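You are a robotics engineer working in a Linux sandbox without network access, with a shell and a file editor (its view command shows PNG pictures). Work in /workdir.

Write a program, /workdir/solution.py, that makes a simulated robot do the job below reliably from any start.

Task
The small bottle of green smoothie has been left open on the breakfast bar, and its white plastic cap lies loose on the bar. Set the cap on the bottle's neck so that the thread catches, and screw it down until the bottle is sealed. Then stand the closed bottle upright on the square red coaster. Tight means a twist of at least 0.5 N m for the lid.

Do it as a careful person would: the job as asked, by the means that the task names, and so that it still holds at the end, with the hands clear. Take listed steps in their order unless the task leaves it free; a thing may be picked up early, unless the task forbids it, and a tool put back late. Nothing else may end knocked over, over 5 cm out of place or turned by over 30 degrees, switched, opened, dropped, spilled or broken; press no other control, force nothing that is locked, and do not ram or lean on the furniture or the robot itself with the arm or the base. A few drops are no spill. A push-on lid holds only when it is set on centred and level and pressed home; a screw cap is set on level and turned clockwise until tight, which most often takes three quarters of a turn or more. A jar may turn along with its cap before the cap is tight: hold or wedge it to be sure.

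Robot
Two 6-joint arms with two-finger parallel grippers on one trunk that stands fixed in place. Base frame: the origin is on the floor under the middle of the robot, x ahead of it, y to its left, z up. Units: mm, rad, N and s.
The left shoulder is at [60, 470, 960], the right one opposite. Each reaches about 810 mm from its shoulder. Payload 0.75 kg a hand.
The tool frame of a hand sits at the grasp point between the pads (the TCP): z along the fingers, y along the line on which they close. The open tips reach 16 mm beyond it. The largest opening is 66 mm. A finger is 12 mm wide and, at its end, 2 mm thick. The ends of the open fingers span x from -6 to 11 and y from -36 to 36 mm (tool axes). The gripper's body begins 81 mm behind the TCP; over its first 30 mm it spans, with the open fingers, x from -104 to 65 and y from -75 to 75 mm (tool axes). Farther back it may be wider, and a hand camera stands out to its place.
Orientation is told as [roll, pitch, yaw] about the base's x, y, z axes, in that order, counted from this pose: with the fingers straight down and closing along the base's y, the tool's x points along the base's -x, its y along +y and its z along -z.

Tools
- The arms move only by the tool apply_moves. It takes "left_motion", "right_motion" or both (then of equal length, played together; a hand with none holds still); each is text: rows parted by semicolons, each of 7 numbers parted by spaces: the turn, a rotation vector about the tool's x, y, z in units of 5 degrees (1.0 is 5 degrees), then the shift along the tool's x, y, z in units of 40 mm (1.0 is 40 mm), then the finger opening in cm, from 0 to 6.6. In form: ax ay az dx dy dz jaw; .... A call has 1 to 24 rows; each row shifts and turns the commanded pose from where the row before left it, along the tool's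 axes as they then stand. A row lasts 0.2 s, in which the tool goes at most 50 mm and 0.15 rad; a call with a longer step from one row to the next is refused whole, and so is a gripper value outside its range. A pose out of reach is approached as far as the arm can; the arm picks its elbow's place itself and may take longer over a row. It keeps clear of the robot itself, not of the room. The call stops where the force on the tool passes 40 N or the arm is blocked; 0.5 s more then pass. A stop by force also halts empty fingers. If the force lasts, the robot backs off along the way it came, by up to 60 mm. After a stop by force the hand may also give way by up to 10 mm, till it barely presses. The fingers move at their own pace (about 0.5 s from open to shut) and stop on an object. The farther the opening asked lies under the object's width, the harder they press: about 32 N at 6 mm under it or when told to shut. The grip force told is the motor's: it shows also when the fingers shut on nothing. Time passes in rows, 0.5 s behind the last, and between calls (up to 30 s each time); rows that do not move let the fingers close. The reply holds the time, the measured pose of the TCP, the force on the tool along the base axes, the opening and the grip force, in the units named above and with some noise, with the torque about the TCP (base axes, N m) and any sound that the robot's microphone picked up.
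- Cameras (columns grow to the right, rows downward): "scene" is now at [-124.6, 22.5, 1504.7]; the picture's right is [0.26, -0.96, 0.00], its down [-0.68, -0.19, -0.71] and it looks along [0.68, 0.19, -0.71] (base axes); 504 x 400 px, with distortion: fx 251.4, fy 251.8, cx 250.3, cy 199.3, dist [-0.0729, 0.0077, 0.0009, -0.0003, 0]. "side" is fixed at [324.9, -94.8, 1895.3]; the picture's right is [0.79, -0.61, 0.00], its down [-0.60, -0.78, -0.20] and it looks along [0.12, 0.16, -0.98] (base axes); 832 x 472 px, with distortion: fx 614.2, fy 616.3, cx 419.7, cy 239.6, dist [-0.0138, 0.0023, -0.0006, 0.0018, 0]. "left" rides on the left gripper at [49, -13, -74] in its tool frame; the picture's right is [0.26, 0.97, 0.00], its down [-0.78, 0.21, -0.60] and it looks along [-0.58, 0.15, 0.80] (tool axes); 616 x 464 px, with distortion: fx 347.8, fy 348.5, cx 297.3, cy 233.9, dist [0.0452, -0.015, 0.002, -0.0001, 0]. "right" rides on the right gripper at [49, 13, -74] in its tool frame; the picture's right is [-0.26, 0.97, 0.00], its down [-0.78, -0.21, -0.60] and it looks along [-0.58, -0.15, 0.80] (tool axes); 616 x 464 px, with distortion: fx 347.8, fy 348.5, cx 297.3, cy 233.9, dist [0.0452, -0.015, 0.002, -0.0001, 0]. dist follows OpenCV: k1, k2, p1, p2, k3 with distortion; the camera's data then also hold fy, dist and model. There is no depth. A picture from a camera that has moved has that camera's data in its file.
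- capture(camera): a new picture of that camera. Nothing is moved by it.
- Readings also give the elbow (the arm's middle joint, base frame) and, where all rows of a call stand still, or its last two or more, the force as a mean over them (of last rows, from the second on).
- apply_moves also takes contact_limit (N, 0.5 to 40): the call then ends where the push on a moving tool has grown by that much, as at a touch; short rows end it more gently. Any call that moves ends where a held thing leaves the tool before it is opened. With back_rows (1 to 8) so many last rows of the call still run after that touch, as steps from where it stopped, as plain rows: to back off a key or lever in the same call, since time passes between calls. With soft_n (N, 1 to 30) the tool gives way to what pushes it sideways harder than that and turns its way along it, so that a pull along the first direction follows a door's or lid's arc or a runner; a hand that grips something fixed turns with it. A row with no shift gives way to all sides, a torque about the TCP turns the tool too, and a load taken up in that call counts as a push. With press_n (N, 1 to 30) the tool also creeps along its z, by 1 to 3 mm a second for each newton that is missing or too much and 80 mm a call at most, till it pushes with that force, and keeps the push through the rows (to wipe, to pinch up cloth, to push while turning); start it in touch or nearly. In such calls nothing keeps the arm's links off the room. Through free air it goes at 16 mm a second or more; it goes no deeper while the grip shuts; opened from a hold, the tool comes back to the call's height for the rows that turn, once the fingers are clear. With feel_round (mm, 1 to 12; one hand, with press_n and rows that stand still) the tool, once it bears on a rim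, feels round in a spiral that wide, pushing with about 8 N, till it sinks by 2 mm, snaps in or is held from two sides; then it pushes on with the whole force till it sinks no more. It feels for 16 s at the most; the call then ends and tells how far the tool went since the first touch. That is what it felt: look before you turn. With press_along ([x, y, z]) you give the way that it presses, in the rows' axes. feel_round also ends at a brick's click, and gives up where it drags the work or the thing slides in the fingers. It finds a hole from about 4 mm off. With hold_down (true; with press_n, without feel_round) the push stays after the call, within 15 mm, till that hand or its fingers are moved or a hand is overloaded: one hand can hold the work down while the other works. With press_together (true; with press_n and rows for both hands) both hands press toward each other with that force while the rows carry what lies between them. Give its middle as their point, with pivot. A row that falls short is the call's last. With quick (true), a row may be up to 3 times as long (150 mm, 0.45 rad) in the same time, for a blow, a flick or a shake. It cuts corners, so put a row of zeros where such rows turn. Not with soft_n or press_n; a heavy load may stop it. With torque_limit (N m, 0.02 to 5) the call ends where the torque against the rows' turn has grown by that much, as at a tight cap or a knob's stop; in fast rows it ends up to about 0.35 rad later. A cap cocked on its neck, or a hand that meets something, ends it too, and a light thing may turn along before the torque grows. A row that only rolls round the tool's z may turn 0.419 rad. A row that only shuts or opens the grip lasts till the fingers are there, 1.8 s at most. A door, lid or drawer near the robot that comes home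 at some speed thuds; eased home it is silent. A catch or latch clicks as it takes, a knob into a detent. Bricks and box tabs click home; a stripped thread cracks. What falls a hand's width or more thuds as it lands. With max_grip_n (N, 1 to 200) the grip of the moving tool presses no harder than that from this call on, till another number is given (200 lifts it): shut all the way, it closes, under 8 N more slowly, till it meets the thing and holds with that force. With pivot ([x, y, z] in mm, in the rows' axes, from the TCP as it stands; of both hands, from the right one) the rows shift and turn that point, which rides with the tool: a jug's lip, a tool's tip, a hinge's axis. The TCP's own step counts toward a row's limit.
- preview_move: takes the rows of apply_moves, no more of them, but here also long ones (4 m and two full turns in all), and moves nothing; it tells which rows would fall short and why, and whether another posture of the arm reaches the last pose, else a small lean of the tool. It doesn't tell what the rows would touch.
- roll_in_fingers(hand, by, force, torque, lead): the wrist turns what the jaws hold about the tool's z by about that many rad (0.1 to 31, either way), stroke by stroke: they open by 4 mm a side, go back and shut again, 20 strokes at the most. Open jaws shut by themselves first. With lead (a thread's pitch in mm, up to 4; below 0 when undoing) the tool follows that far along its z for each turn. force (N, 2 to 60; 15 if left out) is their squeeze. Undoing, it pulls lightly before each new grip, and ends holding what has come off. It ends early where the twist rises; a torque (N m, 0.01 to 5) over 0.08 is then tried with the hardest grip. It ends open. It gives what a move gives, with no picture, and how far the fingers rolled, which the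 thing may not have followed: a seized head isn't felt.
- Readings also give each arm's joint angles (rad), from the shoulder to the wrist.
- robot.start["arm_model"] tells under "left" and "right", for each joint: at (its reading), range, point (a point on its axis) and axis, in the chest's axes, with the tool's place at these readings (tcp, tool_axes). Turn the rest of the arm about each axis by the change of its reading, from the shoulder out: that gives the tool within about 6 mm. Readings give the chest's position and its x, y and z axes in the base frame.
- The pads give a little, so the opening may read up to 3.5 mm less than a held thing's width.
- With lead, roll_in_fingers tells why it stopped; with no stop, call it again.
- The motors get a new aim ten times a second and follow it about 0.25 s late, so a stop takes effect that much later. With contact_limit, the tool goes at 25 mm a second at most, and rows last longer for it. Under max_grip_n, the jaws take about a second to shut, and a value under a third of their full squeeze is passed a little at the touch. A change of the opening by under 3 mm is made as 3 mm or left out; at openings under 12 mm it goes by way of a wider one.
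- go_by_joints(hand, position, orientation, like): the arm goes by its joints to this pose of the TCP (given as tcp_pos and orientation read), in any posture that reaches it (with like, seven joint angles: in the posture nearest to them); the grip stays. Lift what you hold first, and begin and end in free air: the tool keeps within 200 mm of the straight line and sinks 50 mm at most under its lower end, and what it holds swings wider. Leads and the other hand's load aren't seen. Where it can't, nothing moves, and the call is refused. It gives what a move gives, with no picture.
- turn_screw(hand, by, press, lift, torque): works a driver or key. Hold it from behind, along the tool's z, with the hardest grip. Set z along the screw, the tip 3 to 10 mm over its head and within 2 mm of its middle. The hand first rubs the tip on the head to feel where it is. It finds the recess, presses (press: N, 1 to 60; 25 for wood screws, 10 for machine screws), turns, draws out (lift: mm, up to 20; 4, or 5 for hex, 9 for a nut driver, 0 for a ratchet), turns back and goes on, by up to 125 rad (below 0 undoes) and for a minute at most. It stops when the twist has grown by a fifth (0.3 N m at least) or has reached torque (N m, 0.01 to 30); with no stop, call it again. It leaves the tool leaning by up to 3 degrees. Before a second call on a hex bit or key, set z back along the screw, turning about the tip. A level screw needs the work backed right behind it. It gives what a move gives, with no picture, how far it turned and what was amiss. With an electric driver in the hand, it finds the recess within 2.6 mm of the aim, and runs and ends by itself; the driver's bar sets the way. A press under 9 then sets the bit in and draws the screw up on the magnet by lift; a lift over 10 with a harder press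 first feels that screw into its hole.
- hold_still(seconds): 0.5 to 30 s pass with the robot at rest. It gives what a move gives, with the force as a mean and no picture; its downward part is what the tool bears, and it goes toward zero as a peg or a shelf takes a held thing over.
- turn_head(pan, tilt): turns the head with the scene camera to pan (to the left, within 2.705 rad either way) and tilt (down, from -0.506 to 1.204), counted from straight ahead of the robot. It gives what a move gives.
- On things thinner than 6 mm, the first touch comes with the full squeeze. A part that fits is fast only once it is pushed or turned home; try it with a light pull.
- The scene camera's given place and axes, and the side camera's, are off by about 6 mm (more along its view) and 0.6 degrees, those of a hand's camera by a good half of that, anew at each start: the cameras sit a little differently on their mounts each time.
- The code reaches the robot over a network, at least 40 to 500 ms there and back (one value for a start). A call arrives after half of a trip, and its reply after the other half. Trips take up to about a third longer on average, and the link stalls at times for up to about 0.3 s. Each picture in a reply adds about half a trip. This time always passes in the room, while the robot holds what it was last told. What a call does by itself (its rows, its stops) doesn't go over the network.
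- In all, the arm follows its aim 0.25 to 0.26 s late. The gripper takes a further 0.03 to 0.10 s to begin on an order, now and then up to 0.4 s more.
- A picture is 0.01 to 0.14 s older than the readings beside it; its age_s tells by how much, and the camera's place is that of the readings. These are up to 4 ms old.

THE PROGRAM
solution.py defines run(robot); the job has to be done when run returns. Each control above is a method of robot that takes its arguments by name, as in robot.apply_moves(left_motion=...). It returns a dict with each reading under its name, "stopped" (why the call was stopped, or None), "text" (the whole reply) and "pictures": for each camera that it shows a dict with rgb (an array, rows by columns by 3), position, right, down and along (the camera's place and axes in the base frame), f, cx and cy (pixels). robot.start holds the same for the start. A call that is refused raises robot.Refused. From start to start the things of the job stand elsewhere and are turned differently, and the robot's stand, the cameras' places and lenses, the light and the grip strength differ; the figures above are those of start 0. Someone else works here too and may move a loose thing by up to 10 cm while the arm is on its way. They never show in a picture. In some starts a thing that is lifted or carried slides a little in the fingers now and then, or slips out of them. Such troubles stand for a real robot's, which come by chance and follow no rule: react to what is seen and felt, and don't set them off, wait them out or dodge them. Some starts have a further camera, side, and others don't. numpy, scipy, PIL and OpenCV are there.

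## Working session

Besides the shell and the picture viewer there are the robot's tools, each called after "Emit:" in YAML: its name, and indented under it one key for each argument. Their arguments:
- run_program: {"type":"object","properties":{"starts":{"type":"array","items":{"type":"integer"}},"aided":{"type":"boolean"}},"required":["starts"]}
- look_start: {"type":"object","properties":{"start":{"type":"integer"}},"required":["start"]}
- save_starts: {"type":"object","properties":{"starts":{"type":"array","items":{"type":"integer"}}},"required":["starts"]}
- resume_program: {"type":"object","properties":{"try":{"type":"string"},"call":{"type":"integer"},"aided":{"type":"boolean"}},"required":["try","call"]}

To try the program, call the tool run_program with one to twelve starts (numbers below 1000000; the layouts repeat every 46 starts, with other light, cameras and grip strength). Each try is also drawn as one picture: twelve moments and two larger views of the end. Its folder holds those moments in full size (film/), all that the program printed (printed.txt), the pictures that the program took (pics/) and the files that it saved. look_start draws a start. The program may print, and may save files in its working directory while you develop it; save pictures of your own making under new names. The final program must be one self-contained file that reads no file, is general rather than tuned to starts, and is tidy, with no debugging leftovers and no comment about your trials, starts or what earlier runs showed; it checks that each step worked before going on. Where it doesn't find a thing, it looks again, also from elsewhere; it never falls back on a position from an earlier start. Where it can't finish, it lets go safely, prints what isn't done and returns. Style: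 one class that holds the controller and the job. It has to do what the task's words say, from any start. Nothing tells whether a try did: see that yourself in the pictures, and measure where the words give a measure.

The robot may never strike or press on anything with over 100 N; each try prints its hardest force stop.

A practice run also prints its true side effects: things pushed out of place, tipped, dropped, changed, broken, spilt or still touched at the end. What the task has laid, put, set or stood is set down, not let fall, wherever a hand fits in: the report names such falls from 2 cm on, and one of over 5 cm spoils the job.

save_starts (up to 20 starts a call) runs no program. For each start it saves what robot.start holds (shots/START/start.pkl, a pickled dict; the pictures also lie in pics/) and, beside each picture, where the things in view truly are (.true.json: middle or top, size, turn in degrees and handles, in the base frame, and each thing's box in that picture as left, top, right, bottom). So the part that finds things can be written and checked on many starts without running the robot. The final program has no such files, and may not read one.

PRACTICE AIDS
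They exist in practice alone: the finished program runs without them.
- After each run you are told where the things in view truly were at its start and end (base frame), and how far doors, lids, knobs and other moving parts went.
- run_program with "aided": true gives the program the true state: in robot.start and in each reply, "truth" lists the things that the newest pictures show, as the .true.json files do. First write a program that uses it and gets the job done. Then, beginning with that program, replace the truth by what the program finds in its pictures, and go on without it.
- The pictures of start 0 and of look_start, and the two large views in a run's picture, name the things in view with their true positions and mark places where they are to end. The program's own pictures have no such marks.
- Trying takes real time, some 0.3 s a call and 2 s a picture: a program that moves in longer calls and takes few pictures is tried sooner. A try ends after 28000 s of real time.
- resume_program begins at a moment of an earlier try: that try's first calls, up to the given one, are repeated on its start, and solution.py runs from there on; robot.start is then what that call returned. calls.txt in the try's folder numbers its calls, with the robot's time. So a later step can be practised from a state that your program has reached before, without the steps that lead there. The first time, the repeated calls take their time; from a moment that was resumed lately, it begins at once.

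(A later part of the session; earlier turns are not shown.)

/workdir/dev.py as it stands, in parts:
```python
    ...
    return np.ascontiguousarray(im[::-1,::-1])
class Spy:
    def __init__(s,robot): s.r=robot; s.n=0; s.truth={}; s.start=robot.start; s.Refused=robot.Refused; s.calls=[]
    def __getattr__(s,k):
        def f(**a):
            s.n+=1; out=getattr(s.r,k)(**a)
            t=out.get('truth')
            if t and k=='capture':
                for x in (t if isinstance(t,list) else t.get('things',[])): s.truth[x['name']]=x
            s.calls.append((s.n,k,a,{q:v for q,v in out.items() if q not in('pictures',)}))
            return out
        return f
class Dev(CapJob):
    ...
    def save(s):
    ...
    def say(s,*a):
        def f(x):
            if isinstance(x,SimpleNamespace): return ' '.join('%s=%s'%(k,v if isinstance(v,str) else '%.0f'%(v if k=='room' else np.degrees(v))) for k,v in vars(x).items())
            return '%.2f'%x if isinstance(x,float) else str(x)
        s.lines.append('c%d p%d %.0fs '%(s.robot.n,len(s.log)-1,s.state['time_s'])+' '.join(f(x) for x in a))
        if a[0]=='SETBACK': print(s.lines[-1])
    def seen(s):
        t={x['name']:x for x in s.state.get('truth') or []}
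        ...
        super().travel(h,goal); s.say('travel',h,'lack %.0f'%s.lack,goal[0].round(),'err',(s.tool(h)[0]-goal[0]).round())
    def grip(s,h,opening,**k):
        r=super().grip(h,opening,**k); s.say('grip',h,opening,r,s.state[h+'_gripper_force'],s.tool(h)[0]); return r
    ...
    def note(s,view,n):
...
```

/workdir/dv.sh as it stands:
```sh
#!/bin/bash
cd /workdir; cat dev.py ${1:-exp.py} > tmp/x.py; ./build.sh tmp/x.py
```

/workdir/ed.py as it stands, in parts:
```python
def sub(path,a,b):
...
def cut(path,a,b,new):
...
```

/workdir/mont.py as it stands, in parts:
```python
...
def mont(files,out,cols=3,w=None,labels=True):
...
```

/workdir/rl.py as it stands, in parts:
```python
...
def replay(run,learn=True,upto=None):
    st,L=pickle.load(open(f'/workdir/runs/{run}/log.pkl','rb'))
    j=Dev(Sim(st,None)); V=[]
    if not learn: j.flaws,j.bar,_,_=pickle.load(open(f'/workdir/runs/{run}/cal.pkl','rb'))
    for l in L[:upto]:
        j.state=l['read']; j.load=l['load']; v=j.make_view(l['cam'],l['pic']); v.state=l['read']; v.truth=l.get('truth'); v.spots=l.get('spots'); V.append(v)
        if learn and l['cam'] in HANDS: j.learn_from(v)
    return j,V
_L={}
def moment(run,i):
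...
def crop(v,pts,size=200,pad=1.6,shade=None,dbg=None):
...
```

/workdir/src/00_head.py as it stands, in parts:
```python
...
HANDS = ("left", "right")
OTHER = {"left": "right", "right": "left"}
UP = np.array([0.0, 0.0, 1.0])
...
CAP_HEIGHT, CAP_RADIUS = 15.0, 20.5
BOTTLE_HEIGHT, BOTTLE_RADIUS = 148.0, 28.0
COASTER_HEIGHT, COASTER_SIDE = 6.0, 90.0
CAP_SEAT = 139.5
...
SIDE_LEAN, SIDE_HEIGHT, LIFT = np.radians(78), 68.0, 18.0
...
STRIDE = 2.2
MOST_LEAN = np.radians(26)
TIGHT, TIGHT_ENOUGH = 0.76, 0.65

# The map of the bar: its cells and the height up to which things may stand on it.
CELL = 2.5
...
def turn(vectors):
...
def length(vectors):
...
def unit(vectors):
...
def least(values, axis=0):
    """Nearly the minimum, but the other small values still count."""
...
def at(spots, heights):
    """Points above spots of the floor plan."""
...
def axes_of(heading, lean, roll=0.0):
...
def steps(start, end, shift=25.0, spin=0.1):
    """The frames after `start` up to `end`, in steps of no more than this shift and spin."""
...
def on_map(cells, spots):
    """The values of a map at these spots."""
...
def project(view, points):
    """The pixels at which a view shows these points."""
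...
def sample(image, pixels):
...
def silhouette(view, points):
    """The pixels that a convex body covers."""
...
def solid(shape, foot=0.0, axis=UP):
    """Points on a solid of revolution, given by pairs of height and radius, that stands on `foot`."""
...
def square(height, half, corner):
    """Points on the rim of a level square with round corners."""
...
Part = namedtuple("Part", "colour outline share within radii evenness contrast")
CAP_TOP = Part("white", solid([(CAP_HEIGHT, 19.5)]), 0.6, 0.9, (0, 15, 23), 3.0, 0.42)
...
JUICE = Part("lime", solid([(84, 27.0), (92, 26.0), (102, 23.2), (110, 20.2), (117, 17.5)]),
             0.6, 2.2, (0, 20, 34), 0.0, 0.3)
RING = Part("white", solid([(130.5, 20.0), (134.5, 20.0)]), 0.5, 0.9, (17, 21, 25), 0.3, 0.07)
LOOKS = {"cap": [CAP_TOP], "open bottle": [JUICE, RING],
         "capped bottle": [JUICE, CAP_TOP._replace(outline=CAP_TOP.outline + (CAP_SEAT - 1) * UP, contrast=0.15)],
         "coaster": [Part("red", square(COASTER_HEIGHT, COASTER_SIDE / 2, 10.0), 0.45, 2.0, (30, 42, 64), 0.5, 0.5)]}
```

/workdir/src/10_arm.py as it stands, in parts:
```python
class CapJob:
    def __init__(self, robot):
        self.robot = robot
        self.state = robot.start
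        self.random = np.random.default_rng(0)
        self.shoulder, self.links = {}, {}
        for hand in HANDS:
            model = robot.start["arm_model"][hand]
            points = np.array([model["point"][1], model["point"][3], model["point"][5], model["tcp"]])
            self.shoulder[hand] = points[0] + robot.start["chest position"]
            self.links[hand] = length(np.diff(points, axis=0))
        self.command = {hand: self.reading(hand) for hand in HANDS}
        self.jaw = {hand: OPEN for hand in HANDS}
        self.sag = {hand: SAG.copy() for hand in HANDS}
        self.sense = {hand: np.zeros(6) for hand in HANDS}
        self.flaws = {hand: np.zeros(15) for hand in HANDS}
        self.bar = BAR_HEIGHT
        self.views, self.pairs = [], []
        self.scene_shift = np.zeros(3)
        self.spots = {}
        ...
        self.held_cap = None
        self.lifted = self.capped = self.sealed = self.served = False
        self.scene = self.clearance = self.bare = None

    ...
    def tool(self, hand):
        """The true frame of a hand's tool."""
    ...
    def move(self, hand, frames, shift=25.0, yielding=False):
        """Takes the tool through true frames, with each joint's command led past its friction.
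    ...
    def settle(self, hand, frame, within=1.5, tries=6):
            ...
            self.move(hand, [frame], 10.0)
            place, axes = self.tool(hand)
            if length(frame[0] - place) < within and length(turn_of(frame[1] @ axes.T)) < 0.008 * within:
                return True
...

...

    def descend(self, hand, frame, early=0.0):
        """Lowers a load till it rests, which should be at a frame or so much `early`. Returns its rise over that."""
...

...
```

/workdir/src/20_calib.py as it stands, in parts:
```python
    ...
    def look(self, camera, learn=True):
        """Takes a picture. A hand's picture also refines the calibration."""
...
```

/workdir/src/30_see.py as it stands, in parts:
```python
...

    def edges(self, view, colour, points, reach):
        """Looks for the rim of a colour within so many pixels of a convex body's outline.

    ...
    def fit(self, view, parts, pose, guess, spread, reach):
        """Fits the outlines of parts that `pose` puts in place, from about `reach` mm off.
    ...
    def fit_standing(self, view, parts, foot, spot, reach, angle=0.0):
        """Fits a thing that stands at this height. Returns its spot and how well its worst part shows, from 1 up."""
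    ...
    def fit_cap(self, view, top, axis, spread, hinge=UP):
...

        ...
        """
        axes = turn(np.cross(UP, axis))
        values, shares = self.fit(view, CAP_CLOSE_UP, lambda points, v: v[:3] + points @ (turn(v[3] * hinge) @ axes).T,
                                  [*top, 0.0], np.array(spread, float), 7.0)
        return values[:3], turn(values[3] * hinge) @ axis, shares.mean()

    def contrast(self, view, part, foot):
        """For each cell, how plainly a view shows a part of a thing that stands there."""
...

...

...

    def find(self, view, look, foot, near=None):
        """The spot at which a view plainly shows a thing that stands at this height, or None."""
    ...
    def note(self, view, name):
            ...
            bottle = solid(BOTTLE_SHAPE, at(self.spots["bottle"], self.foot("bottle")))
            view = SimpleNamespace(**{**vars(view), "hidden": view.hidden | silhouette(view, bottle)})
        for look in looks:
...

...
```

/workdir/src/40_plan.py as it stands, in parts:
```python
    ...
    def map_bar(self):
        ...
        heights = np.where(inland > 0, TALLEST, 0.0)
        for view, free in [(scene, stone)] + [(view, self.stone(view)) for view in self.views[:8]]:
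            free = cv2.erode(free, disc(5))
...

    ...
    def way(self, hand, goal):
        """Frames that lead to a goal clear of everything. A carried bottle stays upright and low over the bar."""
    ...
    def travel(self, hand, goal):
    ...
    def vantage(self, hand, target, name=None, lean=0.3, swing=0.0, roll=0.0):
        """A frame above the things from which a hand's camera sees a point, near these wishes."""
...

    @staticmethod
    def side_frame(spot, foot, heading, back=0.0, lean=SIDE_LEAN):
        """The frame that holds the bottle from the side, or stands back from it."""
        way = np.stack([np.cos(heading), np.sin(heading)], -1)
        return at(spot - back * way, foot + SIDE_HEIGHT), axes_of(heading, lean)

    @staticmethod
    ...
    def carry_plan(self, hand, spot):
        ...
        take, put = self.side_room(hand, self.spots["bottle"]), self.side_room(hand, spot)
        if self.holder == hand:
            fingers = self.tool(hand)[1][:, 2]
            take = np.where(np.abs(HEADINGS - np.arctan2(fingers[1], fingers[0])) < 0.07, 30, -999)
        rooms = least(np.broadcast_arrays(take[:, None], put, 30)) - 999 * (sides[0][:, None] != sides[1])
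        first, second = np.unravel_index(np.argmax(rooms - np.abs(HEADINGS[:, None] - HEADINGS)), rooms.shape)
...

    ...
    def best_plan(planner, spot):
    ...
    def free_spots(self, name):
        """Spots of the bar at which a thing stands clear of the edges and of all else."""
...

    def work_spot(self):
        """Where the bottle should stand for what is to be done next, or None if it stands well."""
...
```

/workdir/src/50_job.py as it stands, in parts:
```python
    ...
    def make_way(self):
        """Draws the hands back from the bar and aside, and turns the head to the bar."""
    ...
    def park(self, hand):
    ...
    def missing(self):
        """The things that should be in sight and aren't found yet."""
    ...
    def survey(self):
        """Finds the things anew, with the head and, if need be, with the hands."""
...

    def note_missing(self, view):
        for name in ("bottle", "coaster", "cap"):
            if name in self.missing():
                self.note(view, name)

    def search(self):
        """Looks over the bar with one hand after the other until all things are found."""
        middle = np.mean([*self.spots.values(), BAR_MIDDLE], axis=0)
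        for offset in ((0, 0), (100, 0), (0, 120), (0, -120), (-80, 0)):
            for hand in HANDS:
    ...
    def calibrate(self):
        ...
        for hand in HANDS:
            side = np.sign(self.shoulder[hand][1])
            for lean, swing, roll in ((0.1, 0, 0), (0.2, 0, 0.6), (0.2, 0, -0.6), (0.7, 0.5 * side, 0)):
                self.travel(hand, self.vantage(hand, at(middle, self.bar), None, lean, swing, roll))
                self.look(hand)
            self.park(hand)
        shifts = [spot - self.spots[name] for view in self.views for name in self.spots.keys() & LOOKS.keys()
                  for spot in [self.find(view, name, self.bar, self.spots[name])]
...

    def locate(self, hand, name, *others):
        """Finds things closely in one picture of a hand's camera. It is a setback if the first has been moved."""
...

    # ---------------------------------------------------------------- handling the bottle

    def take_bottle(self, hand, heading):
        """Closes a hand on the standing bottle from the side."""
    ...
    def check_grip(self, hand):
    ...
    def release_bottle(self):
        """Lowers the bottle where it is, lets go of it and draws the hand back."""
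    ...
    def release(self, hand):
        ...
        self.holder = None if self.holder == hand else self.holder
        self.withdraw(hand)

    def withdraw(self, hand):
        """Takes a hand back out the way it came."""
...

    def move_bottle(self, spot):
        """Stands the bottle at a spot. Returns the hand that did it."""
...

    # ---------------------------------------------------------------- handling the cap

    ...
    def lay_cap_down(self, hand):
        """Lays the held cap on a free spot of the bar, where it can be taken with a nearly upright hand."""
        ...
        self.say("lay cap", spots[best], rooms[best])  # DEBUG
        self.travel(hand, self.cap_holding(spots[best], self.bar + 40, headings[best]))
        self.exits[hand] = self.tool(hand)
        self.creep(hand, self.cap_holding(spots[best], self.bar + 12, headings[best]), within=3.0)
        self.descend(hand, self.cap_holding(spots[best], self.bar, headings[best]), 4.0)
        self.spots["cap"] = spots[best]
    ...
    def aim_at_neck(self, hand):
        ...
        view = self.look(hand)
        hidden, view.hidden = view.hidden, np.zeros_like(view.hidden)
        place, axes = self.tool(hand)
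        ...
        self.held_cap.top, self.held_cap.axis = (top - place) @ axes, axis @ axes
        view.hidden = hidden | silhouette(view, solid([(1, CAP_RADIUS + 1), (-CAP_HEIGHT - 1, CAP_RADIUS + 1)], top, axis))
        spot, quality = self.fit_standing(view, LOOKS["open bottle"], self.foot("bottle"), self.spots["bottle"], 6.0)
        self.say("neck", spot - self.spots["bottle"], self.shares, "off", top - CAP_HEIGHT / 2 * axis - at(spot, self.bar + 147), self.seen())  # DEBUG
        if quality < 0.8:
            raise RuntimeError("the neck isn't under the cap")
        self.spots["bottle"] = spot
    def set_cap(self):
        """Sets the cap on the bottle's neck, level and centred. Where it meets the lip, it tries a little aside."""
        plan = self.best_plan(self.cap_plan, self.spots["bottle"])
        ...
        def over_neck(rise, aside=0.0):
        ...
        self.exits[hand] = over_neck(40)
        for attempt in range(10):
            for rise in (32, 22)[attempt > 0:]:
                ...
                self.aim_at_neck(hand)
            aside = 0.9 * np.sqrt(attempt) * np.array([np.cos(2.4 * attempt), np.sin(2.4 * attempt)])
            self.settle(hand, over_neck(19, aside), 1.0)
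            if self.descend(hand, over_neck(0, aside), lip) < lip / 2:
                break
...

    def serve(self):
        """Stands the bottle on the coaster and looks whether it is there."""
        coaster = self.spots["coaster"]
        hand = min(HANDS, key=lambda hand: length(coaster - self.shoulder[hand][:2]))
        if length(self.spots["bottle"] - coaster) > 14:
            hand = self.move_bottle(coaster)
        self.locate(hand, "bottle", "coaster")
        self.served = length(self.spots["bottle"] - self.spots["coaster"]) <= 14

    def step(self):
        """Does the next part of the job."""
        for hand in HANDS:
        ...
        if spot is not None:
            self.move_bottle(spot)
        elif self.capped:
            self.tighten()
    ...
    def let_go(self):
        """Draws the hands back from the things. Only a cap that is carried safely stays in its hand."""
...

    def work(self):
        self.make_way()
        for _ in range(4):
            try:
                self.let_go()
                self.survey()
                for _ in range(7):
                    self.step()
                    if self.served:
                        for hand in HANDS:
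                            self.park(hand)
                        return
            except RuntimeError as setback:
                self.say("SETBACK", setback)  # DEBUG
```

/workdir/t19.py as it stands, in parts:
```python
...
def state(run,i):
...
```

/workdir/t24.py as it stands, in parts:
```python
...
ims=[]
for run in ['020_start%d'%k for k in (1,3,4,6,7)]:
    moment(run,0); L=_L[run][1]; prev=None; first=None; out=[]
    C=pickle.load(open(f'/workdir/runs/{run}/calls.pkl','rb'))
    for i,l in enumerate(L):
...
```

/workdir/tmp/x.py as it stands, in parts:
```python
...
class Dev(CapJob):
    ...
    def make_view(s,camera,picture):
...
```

View /workdir/tmp/m.png

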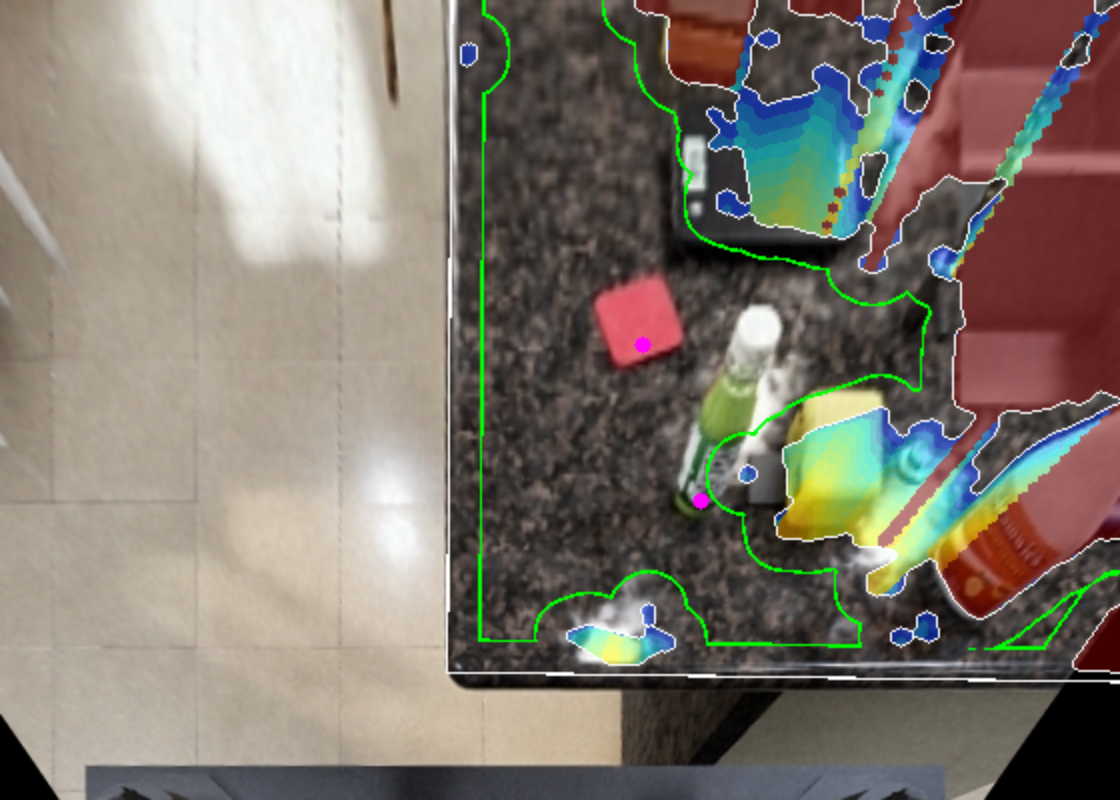

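```bash
cd /workdir && cat > t26.py <<'EOF'
from rl import *
from rl import _L
P=LOOKS['coaster'][0]
alts={'top':P,'both':P._replace(outline=np.r_[square(6,45,10),square(0,45,10)])}
ims=[]
for run in ['020_start%d'%k for k in (1,3,4,6,7,8)]:
    moment(run,0); L=_L[run][1]; fl,bar,_,_=pickle.load(open(f'/workdir/runs/{run}/cal.pkl','rb'))
    C=pickle.load(open(f'/workdir/runs/{run}/calls.pkl','rb'))
    for i in range(1,10):
        l=L[i]
        j,v=moment(run,i); j.flaws,j.bar=fl,bar; v=j.make_view(l['cam'],l['pic'])
        T={x['name']:x for x in C[l['call']-1][3]['truth']}
        if 'coaster' not in T or 'lid' not in T: continue
        c=np.array(T['coaster']['centre'][:2]); k=np.array(T['lid']['centre'][:2])
        cap=j.find(v,'cap',j.bar,k); 
        if cap is None: continue
        out=[]
        for n,p in alts.items():
            LOOKS['coaster']=[p]; s=j.find(v,'coaster',j.bar,c)
            if s is None: out.append('-'); continue
            a=unit(c-v.place[:2]); e=s-c-(cap-k); out.append('%s %.1f %.1f q%.2f'%(n,e@a,e@(a[::-1]*[-1,1]),max(t[3] for t in j.tried)))
        print(run,i,v.camera,out)
        if s is not None and len(ims)<12: j.fit_standing(v,[p],j.bar,s,10); ims.append(crop(v,solid([(0,64)],at(s,j.bar)),250,1.1))
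mont(ims,'tmp/m.png',6)
EOF
python3 t26.py
```

```text
020_start1 1 left ['top -0.7 -1.3 q1.65', 'both 1.1 -2.7 q1.54']
020_start1 2 left ['top -2.5 -4.8 q1.37', 'both -0.0 -2.8 q1.33']
020_start1 3 left ['top -4.4 -1.8 q1.84', 'both -1.1 -2.3 q2.19']
020_start1 4 left ['top -1.7 -1.1 q1.76', 'both -0.9 -0.4 q2.19']
020_start1 8 right ['top -5.7 -1.3 q1.44', 'both -1.4 -0.6 q2.22']
020_start3 1 left ['top 0.7 -1.3 q1.96', 'both 7.3 -1.0 q2.17']
020_start3 2 left ['top -0.3 1.0 q1.96', 'both 5.2 1.7 q2.15']
020_start3 3 left ['top 0.3 1.0 q1.80', 'both 7.1 0.3 q1.76']
020_start3 4 left ['top 0.0 1.5 q1.81', 'both 7.9 0.3 q1.81']
020_start3 5 right ['top -0.2 2.6 q1.06', 'both 2.5 -0.4 q1.05']
020_start3 6 right ['top 0.3 2.2 q1.30', 'both 4.2 -0.4 q1.33']
020_start3 7 right ['-', '-']
020_start3 8 right ['top 0.0 2.4 q1.31', 'both 6.4 0.9 q1.67']
020_start4 1 left ['top 0.7 -1.0 q1.65', 'both 4.7 1.5 q2.18']
020_start4 2 left ['top -3.8 0.4 q1.64', 'both 1.5 0.2 q2.22']
020_start4 3 left ['top -0.3 1.1 q1.70', 'both 4.5 0.3 q2.15']
020_start4 4 left ['top -0.6 3.0 q1.57', 'both 7.5 1.7 q2.11']
020_start4 5 right ['top -2.3 1.7 q2.22', 'both 3.1 1.4 q2.19']
020_start4 6 right ['top -1.8 -2.0 q2.15', 'both -0.7 -1.5 q2.22']
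020_start4 8 right ['top -2.1 -0.8 q2.07', 'both 3.5 -1.7 q2.09']
020_start6 1 left ['top 0.3 -2.2 q1.87', 'both 6.2 0.0 q2.07']
020_start6 2 left ['top -1.7 0.1 q1.98', 'both 2.7 -1.5 q2.09']
020_start6 3 left ['top -1.2 -0.9 q2.19', 'both 6.7 -0.3 q1.98']
020_start6 4 left ['top -1.4 -0.6 q2.22', 'both 6.4 0.3 q2.00']
020_start6 6 right ['-', '-']
020_start6 7 right ['-', '-']
020_start6 8 right ['-', '-']
020_start7 1 left ['top -3.2 0.9 q1.85', 'both 2.0 0.5 q2.17']
020_start7 2 left ['top -5.3 1.0 q1.49', 'both -0.0 0.8 q2.22']
020_start7 3 left ['top -1.3 2.5 q2.15', 'both 2.6 2.4 q2.18']
020_start7 4 left ['top -1.9 4.1 q1.65', 'both 3.9 3.1 q2.04']
020_start8 1 left ['top -5.2 -5.1 q1.65', 'both 3.3 -5.4 q2.17']
020_start8 2 left ['top -4.0 -3.4 q1.57', 'both 4.0 -4.6 q2.22']
020_start8 3 left ['top -6.1 -4.6 q1.85', 'both 2.3 -5.5 q2.22']
020_start8 4 left ['top -6.1 -4.2 q1.91', 'both 2.3 -5.1 q2.22']
020_start8 8 right ['top -8.9 -4.5 q1.24', 'both 0.4 -4.6 q2.22']
```

```bash
cd /workdir && cat ed.py && cat > e1.py <<'EOF'
from ed import *
H,A,C,S,P,J=['src/'+n for n in ('00_head.py','10_arm.py','20_calib.py','30_see.py','40_plan.py','50_job.py')]
sub(H,'''LOOKS = {"cap": [CAP_TOP], "open bottle": [JUICE, RING],
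         "capped bottle": [JUICE, CAP_TOP._replace(outline=CAP_TOP.outline + (CAP_SEAT - 1) * UP, contrast=0.15)],
         "coaster": [Part("red", square(COASTER_HEIGHT, COASTER_SIDE / 2, 10.0), 0.45, 2.0, (30, 42, 64), 0.5, 0.5)]}
''','''CAP_ON_NECK = CAP_TOP._replace(outline=CAP_TOP.outline + (CAP_SEAT - 1) * UP, contrast=0.15)
COASTER = Part("red", np.concatenate([square(height, COASTER_SIDE / 2, 10.0) for height in (3.0, COASTER_HEIGHT)]),
               0.45, 2.0, (30, 42, 64), 0.5, 0.5)
LOOKS = {"cap": [CAP_TOP], "open bottle": [JUICE, RING], "capped bottle": [JUICE, CAP_ON_NECK], "coaster": [COASTER]}
''')
sub(H,'''TIGHT, TIGHT_ENOUGH = 0.76, 0.65
''','''TIGHT, TIGHT_ENOUGH = 0.76, 0.65
ROUNDS = 12
''')
cut(A,'    def descend(','    def grip(','''    def descend(self, hand, frame):
        """Lowers a load till it rests, which should be at a frame. Returns its rise over that."""
        place, axes = frame
        for rise in np.arange(self.tool(hand)[0][2] - place[2] - STRIDE, -16, -STRIDE):
            self.move(hand, [(place + rise * UP, axes)], 10.0, yielding=True)
            self.say("down %.1f" % rise, self.tool(hand)[0] - place - rise * UP, self.state[hand + "_contact_force"], self.seen())  # DEBUG
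            if self.tool(hand)[0][2] - place[2] - rise > (6.0 if rise > -1 else 4.0):
                break
        rise = self.tool(hand)[0][2] - place[2]
        self.move(hand, [self.tool(hand)], yielding=True)
        return rise

''')
sub(S,'''        axes = turn(np.cross(UP, axis))
        values, shares''','''        axes = turn(np.cross(UP, axis))
        view = self.masked(view, np.zeros_like(view.hidden))
        values, shares''')
sub(S,'''    def contrast(self''','''    def fit_neck(self, view, spot):
        """Fits the open bottle near a spot, from several starts, as the glass has rims like that of its ring."""
        parts, foot = LOOKS["open bottle"], self.foot("bottle")
        spot = self.fit_standing(view, parts, foot, spot, 6.0)[0]
        ahead = unit(spot - view.place[:2])
        fits = [self.fit(view, parts, lambda points, v: points + at(v, foot), spot + step * ahead, np.full(2, 10.0), 3.0)
                for step in np.arange(-6, 7, 2)]
        spot, shares = max(fits, key=lambda fit: fit[1] @ [0.4, 1.0])
        self.shares = shares  # DEBUG
        return spot, shares.min()

    def label(self, hand):
        """The print on a held bottle, unrolled from its foot up with 2 rows to the mm."""
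        view = self.look(hand, learn=False)
        place, axes = self.tool(hand)
        rises, angles = np.meshgrid(np.arange(-42, 16, 0.5), np.radians(np.arange(-42, 42)), indexing="ij")
        points = at(BOTTLE_RADIUS * np.stack([-np.cos(angles), np.sin(angles)], -1), rises) @ axes_of(0.0, SIDE_LEAN)
        pixels = project(view, place + points @ axes.T)
        grey = np.log(sample(cv2.GaussianBlur(view.rgb.sum(axis=2), (0, 0), 1.5), pixels) + 30)
        return cv2.GaussianBlur(grey, (0, 0), 1) - cv2.GaussianBlur(grey, (0, 0), 5)

    def contrast(self''')
sub(S,'''    def edges(self''','''    @staticmethod
    def masked(view, hidden):
        """The same view with other pixels left out."""
        return SimpleNamespace(**{**vars(view), "hidden": hidden})

    def edges(self''')
sub(S,'''view = SimpleNamespace(**{**vars(view), "hidden": view.hidden | silhouette(view, bottle)})''','''view = self.masked(view, view.hidden | silhouette(view, bottle))''')
sub(P,'self.views[:8]','self.views[:10]')
cut(P,'''        if self.holder == hand:
            fingers''','''        rooms = least(np.broadcast_arrays(take''','')
i=open(P).read().index('    def work_spot')
s=open(P).read()[:i]+'''    def best_spot(self, planners, needed):
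        """The spot to which the bottle can be carried with most room for these plans, if that is enough."""
        spots = self.free_spots("bottle")
        reaches = np.array([length(spots - self.shoulder[hand][:2]) for hand in HANDS])
        spots = spots[(reaches.min(axis=0) < (485 if self.turn_plan in planners else 620)) & (reaches.max(axis=0) < 750)]
        best = None
        for spot in self.random.permutation(spots)[:80]:
            rooms = [on_map(self.bare, spot) - 32]
            for planner in [*planners, self.carry_plan]:
                if least(rooms) > needed:
                    rooms.append(self.best_plan(planner, spot).room)
            if least(rooms) > needed:
                best, needed = spot, least(rooms)
        return best

    def work_spot(self):
        """Where the bottle should stand for what is to be done next, or None if it stands well."""
        choices = [[self.turn_plan]] if self.capped else [[self.turn_plan, self.cap_plan], [self.cap_plan]]
        for needed in (0.0, -8.0, -16.0):
            for planners in choices:
                if all(self.best_plan(planner, self.spots["bottle"]).room > needed - 4 for planner in planners):
                    return None
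                spot = self.best_spot(planners, needed)
                if spot is not None:
                    return spot
        raise RuntimeError("there is no spot at which the hands can work on the bottle")
'''
open(P,'w').write(s)
cut(J,'    def note_missing(','    def search(','''    def note_missing(self, view):
        """Notes what is missing, and then the bottle anew, as it may stand on the coaster."""
        for name in ("bottle", "coaster", "cap"):
            if name in self.missing():
                self.note(view, name)
        if "bottle" in self.spots:
            self.note(view, "bottle")

''')
sub(J,'''            side = np.sign(self.shoulder[hand][1])
            for lean, swing, roll in ((0.1, 0, 0), (0.2, 0, 0.6), (0.2, 0, -0.6), (0.7, 0.5 * side, 0)):
                self.travel(hand, self.vantage(hand, at(middle, self.bar), None, lean, swing, roll))
''','''            side = np.sign(self.shoulder[hand][1])
            near = (middle + 3 * np.array([330, 130 * side])) / 4
            for target, *wishes in ((near, 0.0, 0, 0), (middle, 0.1, 0, 0), (middle, 0.2, 0, 0.6),
                                    (middle, 0.2, 0, -0.6), (middle, 0.7, 0.5 * side, 0)):
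                self.travel(hand, self.vantage(hand, at(target, self.bar), None, *wishes))
''')
cut(J,'    def locate(','    # ---------------------------------------------------------------- handling the bottle','''    def locate(self, hand, name):
        """Finds a thing closely with a hand's camera. It is a setback if it has been moved."""
        known = self.spots[name]
        target = at(known, self.foot(name) + (120 if name == "bottle" else 20))
        self.park(OTHER[hand])
        for swing in (0.0, 0.5, -0.5):
            self.travel(hand, self.vantage(hand, target, name, swing=swing))
            if self.note(self.look(hand), name):
                if length(self.spots[name] - known) > 30:
                    raise RuntimeError(f"the {name} has been moved")
                return
        raise RuntimeError(f"the {name} isn't seen at its place")

''')
cut(J,'    def move_bottle(','    # ---------------------------------------------------------------- handling the cap','''    def check_slide(self, hand, label, hold_height):
        """Notes how far the bottle has slid down since its label was seen. A long slide is a setback."""
        self.check_grip(hand)
        likeness = cv2.matchTemplate(self.label(hand), label[48:-8, 10:-10], cv2.TM_CCOEFF_NORMED).max(axis=1)
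        slide = (48 - np.argmax(likeness)) / 2
        self.say("slide", slide, float(likeness.max()), self.seen())  # DEBUG
        if likeness.max() > 0.45:
            self.hold_height = hold_height + slide
        if likeness.max() < 0.45 or slide > 8:
            raise RuntimeError("the bottle slides in the fingers")

    def move_bottle(self, spot, plan):
        """Carries the bottle to a spot, low over the bar and with a look after each stride, and stands it there."""
        self.say("carry", spot, plan)  # DEBUG
        hand = plan.hand
        self.take_bottle(hand, plan.take)
        label, hold_height = self.label(hand), self.hold_height

        def stride_to(place, axes):
            self.move(hand, [(at(place[:2], self.bar + self.hold_height + LIFT), axes)], 10.0)
            self.check_slide(hand, label, hold_height)

        self.lifted = True
        for _ in range(2):
            stride_to(*self.tool(hand))
        goal = self.side_frame(spot, self.bar + LIFT + self.hold_height - SIDE_HEIGHT, plan.put)
        for corner in self.way(hand, goal):
            for stop in steps(self.tool(hand), corner, 20.0, 0.15):
                stride_to(*stop)
        stride_to(*goal)
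        self.release_bottle()

''')
cut(J,'        hidden, view.hidden = view.hidden','        place, axes = self.tool(hand)\n        top, axis = place','')
cut(J,'        view.hidden = hidden | silhouette','        self.say("neck"','''        view.hidden |= silhouette(view, solid([(1, CAP_RADIUS + 1), (-CAP_HEIGHT - 1, CAP_RADIUS + 1)], top, axis))
        spot, share = self.fit_neck(view, self.spots["bottle"])
''')
sub(J,'''        if quality < 0.8:
            raise RuntimeError("the neck isn't''','''        if share < 0.5:
            raise RuntimeError("the neck isn't''')
sub(J,'''Where it meets the lip, it tries a little aside."""''','''Where it meets the lip, it aims anew."""''')
sub(J,'for attempt in range(10):','for attempt in range(14):')
sub(J,'aside = 0.9 * np.sqrt(attempt) *','aside = 0.8 * np.sqrt(max(attempt - 3, 0)) *')
sub(J,'over_neck(0, aside), lip) <','over_neck(0, aside)) <')
sub(J,'headings[best]), 4.0)','headings[best]))')
sub(J,'''        self.withdraw(hand)
        if not self.sealed:''','''        self.withdraw(hand)
        self.release_bottle()
        if not self.sealed:''')
cut(J,'    def serve(','    def step(','''    def serve(self):
        """Stands the bottle on the coaster and looks whether it is there."""
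        plan = self.best_plan(self.carry_plan, self.spots["coaster"])
        self.locate(plan.hand, "coaster")
        self.move_bottle(self.spots["coaster"], self.best_plan(self.carry_plan, self.spots["coaster"]))
        self.survey()

    def served(self):
        return self.sealed and length(self.spots["bottle"] - self.spots["coaster"]) < 15

''')
sub(J,'''            self.move_bottle(spot)
''','''            self.move_bottle(spot, self.best_plan(self.carry_plan, spot))
''')
i=open(J).read().index('    def work(')
s=open(J).read()[:i]+'''    def work(self):
        """Does the job part by part. After a setback it lets go, finds the things anew and goes on."""
        for _ in range(ROUNDS):
            try:
                if self.scene is None:
                    self.make_way()
                self.let_go()
                self.survey()
                for _ in range(8):
                    if self.served():
                        print("The bottle is sealed and stands on the coaster.")
                        return
                    self.step()
            except (RuntimeError, self.robot.Refused) as setback:
                print(f"Setback: {setback}.")
                self.say("SETBACK", setback)  # DEBUG
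        self.give_up()

    def give_up(self):
        """Sets down what is held, takes the hands away and tells what isn't done."""
        parts = ["the cap isn't on the neck"] * (not self.capped) + ["the cap isn't tight"] * (not self.sealed)
        print("Not done:", ", ".join([*parts, "the closed bottle doesn't stand on the coaster"]) + ".")
        try:
            self.let_go()
            for hand in HANDS:
                if self.load[hand] == "cap":
                    self.lay_cap_down(hand)
                self.park(hand)
        except (RuntimeError, self.robot.Refused) as setback:
            print(f"The hands aren't clear: {setback}.")
'''
open(J,'w').write(s)
sub(H,'self.lifted = self.capped = self.sealed = self.served = False','self.lifted = self.capped = self.sealed = False')
sub('dev.py','''            s.n+=1; out=getattr(s.r,k)(**a)
''','''            if s.calls and s.calls[-1][3].get('time_s',0)>s.limit: raise TimeoutError('dev limit')
            s.n+=1; out=getattr(s.r,k)(**a)
''')
sub('dev.py','class Spy:\n','class Spy:\n    limit=800\n')
sub('dev.py',"        if a[0]=='SETBACK': print(s.lines[-1])\n","")
EOF
python3 e1.py && sed -i 's/V\[:9\]/V[:11]/' t19.py && cat > exp.py <<'EOF'
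def run(robot):
    j=Dev(robot)
    try: j.work()
    except TimeoutError: print('dev limit')
    except Exception: print(traceback.format_exc()[-900:])
    finally: j.save(); print('t %.0f'%j.state['time_s'])
EOF
./dv.sh && cat lib.py && cat > t27.py <<'EOF'
from t23 import *
import time
for run,i,j,v,top,true in D:
    ahead=unit(true-v.place[:2]); side=ahead[::-1]*[-1,1]; out=[]; t=time.time()
    for d in ((-6,3),(-3,-4),(4,4),(7,-2)):
        s,q=j.fit_neck(v,true+d[0]*ahead+d[1]*side)
        out.append('%4.1f %4.1f (%.2f)'%((s-true)@ahead,(s-true)@side,q))
    print(run,i,' | '.join(out),'%.1fs'%((time.time()-t)/4))
EOF
python3 t27.py
```

```text
def sub(path,a,b):
    path='/workdir/'+path
    s=open(path).read(); assert s.count(a)==1,(path,a,s.count(a)); open(path,'w').write(s.replace(a,b))
def cut(path,a,b,new):
    path='/workdir/'+path
    s=open(path).read(); i=s.index(a); k=len(s) if b is None else s.index(b,i); open(path,'w').write(s[:i]+new+s[k:])
import glob,pickle,sys,time
src=''.join(open(f).read() for f in sorted(glob.glob('/workdir/src/*.py')))
exec(compile(src,'merged','exec'))
np.set_printoptions(precision=2,suppress=True,linewidth=190)
class Fake:
    Refused=Exception
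    def __init__(s,n): s.start=pickle.load(open(f'/workdir/shots/{n}/start.pkl','rb'))
015_start0 21  0.7  0.2 (0.70) |  0.7  0.2 (0.70) |  0.7  0.2 (0.70) |  0.8  0.2 (0.71) 1.4s
016_start0 17  0.2  0.4 (0.62) |  0.3  0.4 (0.63) |  0.3  0.4 (0.66) |  0.2  0.4 (0.63) 1.2s
016_start0 18  0.1 -0.2 (0.74) |  0.1 -0.2 (0.74) |  0.1 -0.2 (0.74) |  0.1 -0.2 (0.74) 1.2s
017_start0 17 -0.5 -0.5 (0.72) | -0.5 -0.5 (0.72) | -0.5 -0.4 (0.72) | -0.5 -0.5 (0.72) 1.3s
017_start0 18 -0.2 -0.1 (0.69) | -0.2 -0.1 (0.71) | -0.2 -0.1 (0.71) | -0.1 -0.1 (0.72) 2.1s
018_start1 16  0.6  1.1 (0.82) |  0.6  1.1 (0.84) |  0.6  1.1 (0.82) |  0.6  1.1 (0.84) 1.6s
018_start1 17  0.7  1.0 (0.90) |  0.7  1.0 (0.90) |  0.7  1.0 (0.90) |  0.7  1.0 (0.90) 1.9s
018_start2 16  0.6 -0.5 (0.74) |  0.6 -0.5 (0.74) |  0.6 -0.5 (0.74) |  0.6 -0.5 (0.76) 2.0s
018_start2 17  0.4 -0.2 (0.76) |  0.5 -0.1 (0.76) |  0.4 -0.2 (0.75) |  1.7 -0.0 (0.78) 2.3s
018_start4 17 -0.3  0.4 (0.82) | -0.3  0.4 (0.82) | -0.3  0.4 (0.82) | -0.3  0.4 (0.82) 2.2s
018_start4 18 -0.2  0.5 (0.84) | -0.2  0.5 (0.84) | -0.2  0.5 (0.84) | -0.2  0.5 (0.84) 1.2s
018_start5 16 -0.7  0.2 (0.75) | -0.7  0.2 (0.76) | -0.7  0.2 (0.76) |  1.1  0.2 (0.77) 1.8s
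018_start5 17 -0.0  0.5 (0.83) | -0.0  0.5 (0.82) | -0.0  0.5 (0.82) | -0.0  0.5 (0.82) 2.4s
020_start3 28 -1.0  0.4 (0.79) | -1.0  0.4 (0.79) | -1.0  0.4 (0.79) | -1.0  0.4 (0.78) 2.4s
020_start3 29 -0.9 -0.5 (0.82) | -0.8 -0.5 (0.80) | -0.9 -0.5 (0.80) | -0.9 -0.5 (0.80) 2.0s
020_start4 23  0.2  0.4 (0.81) |  0.2  0.4 (0.81) |  0.2  0.4 (0.84) |  0.2  0.4 (0.81) 2.2s
020_start4 24 -0.0  0.1 (0.80) | -0.0  0.1 (0.80) | -0.0  0.1 (0.80) | -0.0  0.1 (0.80) 1.6s
020_start6 24  0.1 -0.3 (0.76) |  0.1 -0.3 (0.76) |  0.1 -0.3 (0.76) |  0.2 -0.3 (0.76) 2.4s
020_start6 25 -0.7 -0.0 (0.82) | -0.7 -0.0 (0.84) | -0.7 -0.0 (0.84) | -0.7 -0.0 (0.82) 2.4s
020_start6 26 -0.5 -0.1 (0.87) | -0.5 -0.1 (0.87) | -0.4 -0.1 (0.88) | -0.4 -0.1 (0.87) 1.9s
020_start6 27 -0.6 -0.3 (0.84) | -0.6 -0.3 (0.84) | -0.6 -0.3 (0.86) | -0.6 -0.3 (0.86) 2.3s
020_start6 28 -0.0 -0.0 (0.83) | -0.0 -0.0 (0.86) | -0.0 -0.0 (0.83) | -0.0 -0.0 (0.83) 1.6s
020_start6 29 -0.8 -0.2 (0.87) | -0.8 -0.2 (0.87) | -0.8 -0.2 (0.87) | -0.8 -0.1 (0.87) 2.2s
020_start6 30 -0.8 -0.3 (0.83) | -0.8 -0.3 (0.85) | -0.8 -0.3 (0.85) | -0.8 -0.3 (0.83) 1.7s
020_start6 31 -0.1 -0.1 (0.87) | -0.1 -0.1 (0.87) | -0.1 -0.1 (0.87) | -0.1 -0.1 (0.87) 1.7s
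020_start6 32  0.2  0.6 (0.83) |  0.2  0.6 (0.86) |  0.2  0.6 (0.88) |  0.2  0.6 (0.83) 1.2s
020_start6 33  0.3  0.8 (0.86) |  0.3  0.8 (0.85) |  0.3  0.7 (0.86) |  0.3  0.7 (0.85) 1.2s
020_start6 34  0.2 -0.3 (0.86) |  0.2 -0.3 (0.86) |  0.2 -0.3 (0.86) |  0.2 -0.3 (0.86) 1.2s
020_start6 39 -0.2  0.5 (0.79) | -0.2  0.5 (0.77) | -0.2  0.5 (0.80) | -0.2  0.5 (0.79) 1.3s
020_start6 40  0.0  0.2 (0.87) |  0.0  0.1 (0.82) |  0.0  0.2 (0.87) |  0.0  0.2 (0.87) 1.6s
020_start6 41 -0.5  0.1 (0.90) | -0.5  0.1 (0.90) | -0.5  0.1 (0.90) | -0.5  0.1 (0.90) 1.2s
020_start6 42 -0.3  0.5 (0.88) | -0.3  0.5 (0.88) | -0.3  0.5 (0.89) | -0.3  0.5 (0.86) 1.2s
020_start6 43  0.5  0.5 (0.90) |  0.5  0.5 (0.89) |  0.5  0.5 (0.90) |  0.5  0.5 (0.86) 1.3s
020_start7 21 -0.3  0.4 (0.84) | -0.3  0.4 (0.86) | -0.3  0.4 (0.84) | -0.3  0.4 (0.84) 1.4s
020_start7 22 -0.6  0.1 (0.92) | -0.6  0.1 (0.92) | -0.6  0.1 (0.92) | -0.5  0.1 (0.91) 2.6s
020_start8 13  1.1 -0.2 (0.86) |  1.1 -0.1 (0.87) |  1.1 -0.2 (0.86) |  1.1 -0.2 (0.87) 2.2s
020_start8 14  0.9 -0.6 (0.83) |  0.8 -0.6 (0.84) |  0.9 -0.6 (0.85) |  0.8 -0.6 (0.81) 1.2s
020_start8 15  1.0 -0.1 (0.85) |  1.0 -0.2 (0.86) |  1.0 -0.2 (0.85) |  1.0 -0.2 (0.85) 1.6s
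020_start8 16  0.9 -0.1 (0.84) |  0.9 -0.2 (0.82) |  0.9 -0.1 (0.84) |  0.9 -0.1 (0.84) 1.2sTraceback (most recent call last):
  File "/workdir/e1.py", line 221, in <module>
    sub(H,'self.lifted = self.capped = self.sealed = self.served = False','self.lifted = self.capped = self.sealed = False')
    ~~~^^^^^^^^^^^^^^^^^^^^^^^^^^^^^^^^^^^^^^^^^^^^^^^^^^^^^^^^^^^^^^^^^^^^^^^^^^^^^^^^^^^^^^^^^^^^^^^^^^^^^^^^^^^^^^^^^^^^^
  File "/workdir/ed.py", line 3, in sub
    s=open(path).read(); assert s.count(a)==1,(path,a,s.count(a)); open(path,'w').write(s.replace(a,b))
                                ^^^^^^^^^^^^^
AssertionError: ('/workdir/src/00_head.py', 'self.lifted = self.capped = self.sealed = self.served = False', 0)
```

```bash
cd /workdir && cat > e2.py <<'EOF'
from ed import *
sub('src/10_arm.py','self.lifted = self.capped = self.sealed = self.served = False','self.lifted = self.capped = self.sealed = False')
sub('dev.py','''            s.n+=1; out=getattr(s.r,k)(**a)
''','''            if s.calls and s.calls[-1][3].get('time_s',0)>s.limit: raise TimeoutError('dev limit')
            s.n+=1; out=getattr(s.r,k)(**a)
''')
sub('dev.py','class Spy:\n','class Spy:\n    limit=800\n')
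sub('dev.py',"        if a[0]=='SETBACK': print(s.lines[-1])\n","")
EOF
python3 e2.py && sed -i 's/V\[:9\]/V[:11]/' t19.py && cat > exp.py <<'EOF'
def run(robot):
    j=Dev(robot)
    try: j.work()
    except TimeoutError: print('dev limit')
    except Exception: print(traceback.format_exc()[-900:])
    finally: j.save(); print('t %.0f'%j.state['time_s'])
EOF
./dv.sh && python3 -m pyflakes solution.py 2>/dev/null | head; sed -n '/def release_bottle/,/def withdraw/p;/def tighten/,$p' src/50_job.py
```

```text
    def release_bottle(self):
        """Lowers the bottle where it is, lets go of it and draws the hand back."""
        hand = self.holder
        place, axes = self.tool(hand)
        self.spots["bottle"] = place[:2]
        heading = np.arctan2(axes[1, 2], axes[0, 2])
        if self.lifted:
            self.descend(hand, (at(place[:2], self.foot("bottle") + self.hold_height), axes_of(heading, SIDE_LEAN)))
        self.lifted = False
        self.exits[hand] = self.side_frame(place[:2], self.tool(hand)[0][2] - SIDE_HEIGHT, heading, 80)
        self.release(hand)

    def release(self, hand):
        """Opens a hand and draws it back."""
        self.grip(hand, OPEN)
        self.load[hand] = None
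        self.holder = None if self.holder == hand else self.holder
        self.withdraw(hand)

    def withdraw(self, hand):
    def tighten(self):
        """One hand holds the bottle while the other screws the cap down."""
        plan = self.best_plan(self.turn_plan, self.spots["bottle"])
        self.say("turn", plan)  # DEBUG
        hand = plan.hand
        self.take_bottle(OTHER[hand], plan.hold)
        top = at(self.spots["bottle"], self.foot("bottle") + CAP_SEAT + CAP_HEIGHT)
        self.travel(hand, self.cap_frame(top[:2], top[2] - CAP_HEIGHT + 24, plan.start, 0.0))
        for stroke in range(8):
            top = self.come_over_cap(hand, top[:2], top[2] - CAP_HEIGHT, plan.start, 0.0, 0 if stroke else 24)
            self.exits[hand] = self.cap_frame(top[:2], top[2] - CAP_HEIGHT + 24, plan.start, 0.0)
            self.sealed = self.twist(hand) > TIGHT_ENOUGH
            self.grip(hand, OPEN)
            if self.sealed:
                break
        self.exits[hand] = self.tool(hand)[0] + 24 * UP, self.tool(hand)[1]
        self.withdraw(hand)
        self.release_bottle()
        if not self.sealed:
            raise RuntimeError("the cap doesn't get tight")

    # ---------------------------------------------------------------- the job

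    def serve(self):
        """Stands the bottle on the coaster and looks whether it is there."""
        plan = self.best_plan(self.carry_plan, self.spots["coaster"])
        self.locate(plan.hand, "coaster")
        self.move_bottle(self.spots["coaster"], self.best_plan(self.carry_plan, self.spots["coaster"]))
        self.survey()

    def served(self):
        return self.sealed and length(self.spots["bottle"] - self.spots["coaster"]) < 15

    def step(self):
        """Does the next part of the job."""
        for hand in HANDS:
            if self.load[hand] == "cap":
                self.lay_cap_down(hand)
        if self.sealed:
            self.serve()
            return
        if not self.capped and self.best_plan(self.cap_plan, None).lean > MOST_LEAN:
            plan = self.best_plan(self.cap_plan, None)
            self.say("fetch", plan)  # DEBUG
            self.take_cap(plan.hand, plan.take, plan.lean)
            return
        spot = self.work_spot()
        if spot is not None:
            self.move_bottle(spot, self.best_plan(self.carry_plan, spot))
        elif self.capped:
            self.tighten()
        else:
            self.set_cap()

    def let_go(self):
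        """Draws the hands back from the things. Only a cap that is carried safely stays in its hand."""
        for hand in sorted(HANDS, key=lambda hand: hand == self.holder):
            if hand == self.holder:
                self.release_bottle()
            elif self.load[hand] == "cap" and self.holds(hand):
                self.withdraw(hand)
            elif self.exits[hand] is not None or self.jaw[hand] < OPEN:
                self.release(hand)

    def work(self):
        """Does the job part by part. After a setback it lets go, finds the things anew and goes on."""
        for _ in range(ROUNDS):
            try:
                if self.scene is None:
                    self.make_way()
                self.let_go()
                self.survey()
                for _ in range(8):
                    if self.served():
                        print("The bottle is sealed and stands on the coaster.")
                        return
                    self.step()
            except (RuntimeError, self.robot.Refused) as setback:
                print(f"Setback: {setback}.")
                self.say("SETBACK", setback)  # DEBUG
        self.give_up()

    def give_up(self):
        """Sets down what is held, takes the hands away and tells what isn't done."""
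        parts = ["the cap isn't on the neck"] * (not self.capped) + ["the cap isn't tight"] * (not self.sealed)
        print("Not done:", ", ".join([*parts, "the closed bottle doesn't stand on the coaster"]) + ".")
        try:
            self.let_go()
            for hand in HANDS:
                if self.load[hand] == "cap":
                    self.lay_cap_down(hand)
                self.park(hand)
        except (RuntimeError, self.robot.Refused) as setback:
            print(f"The hands aren't clear: {setback}.")
```

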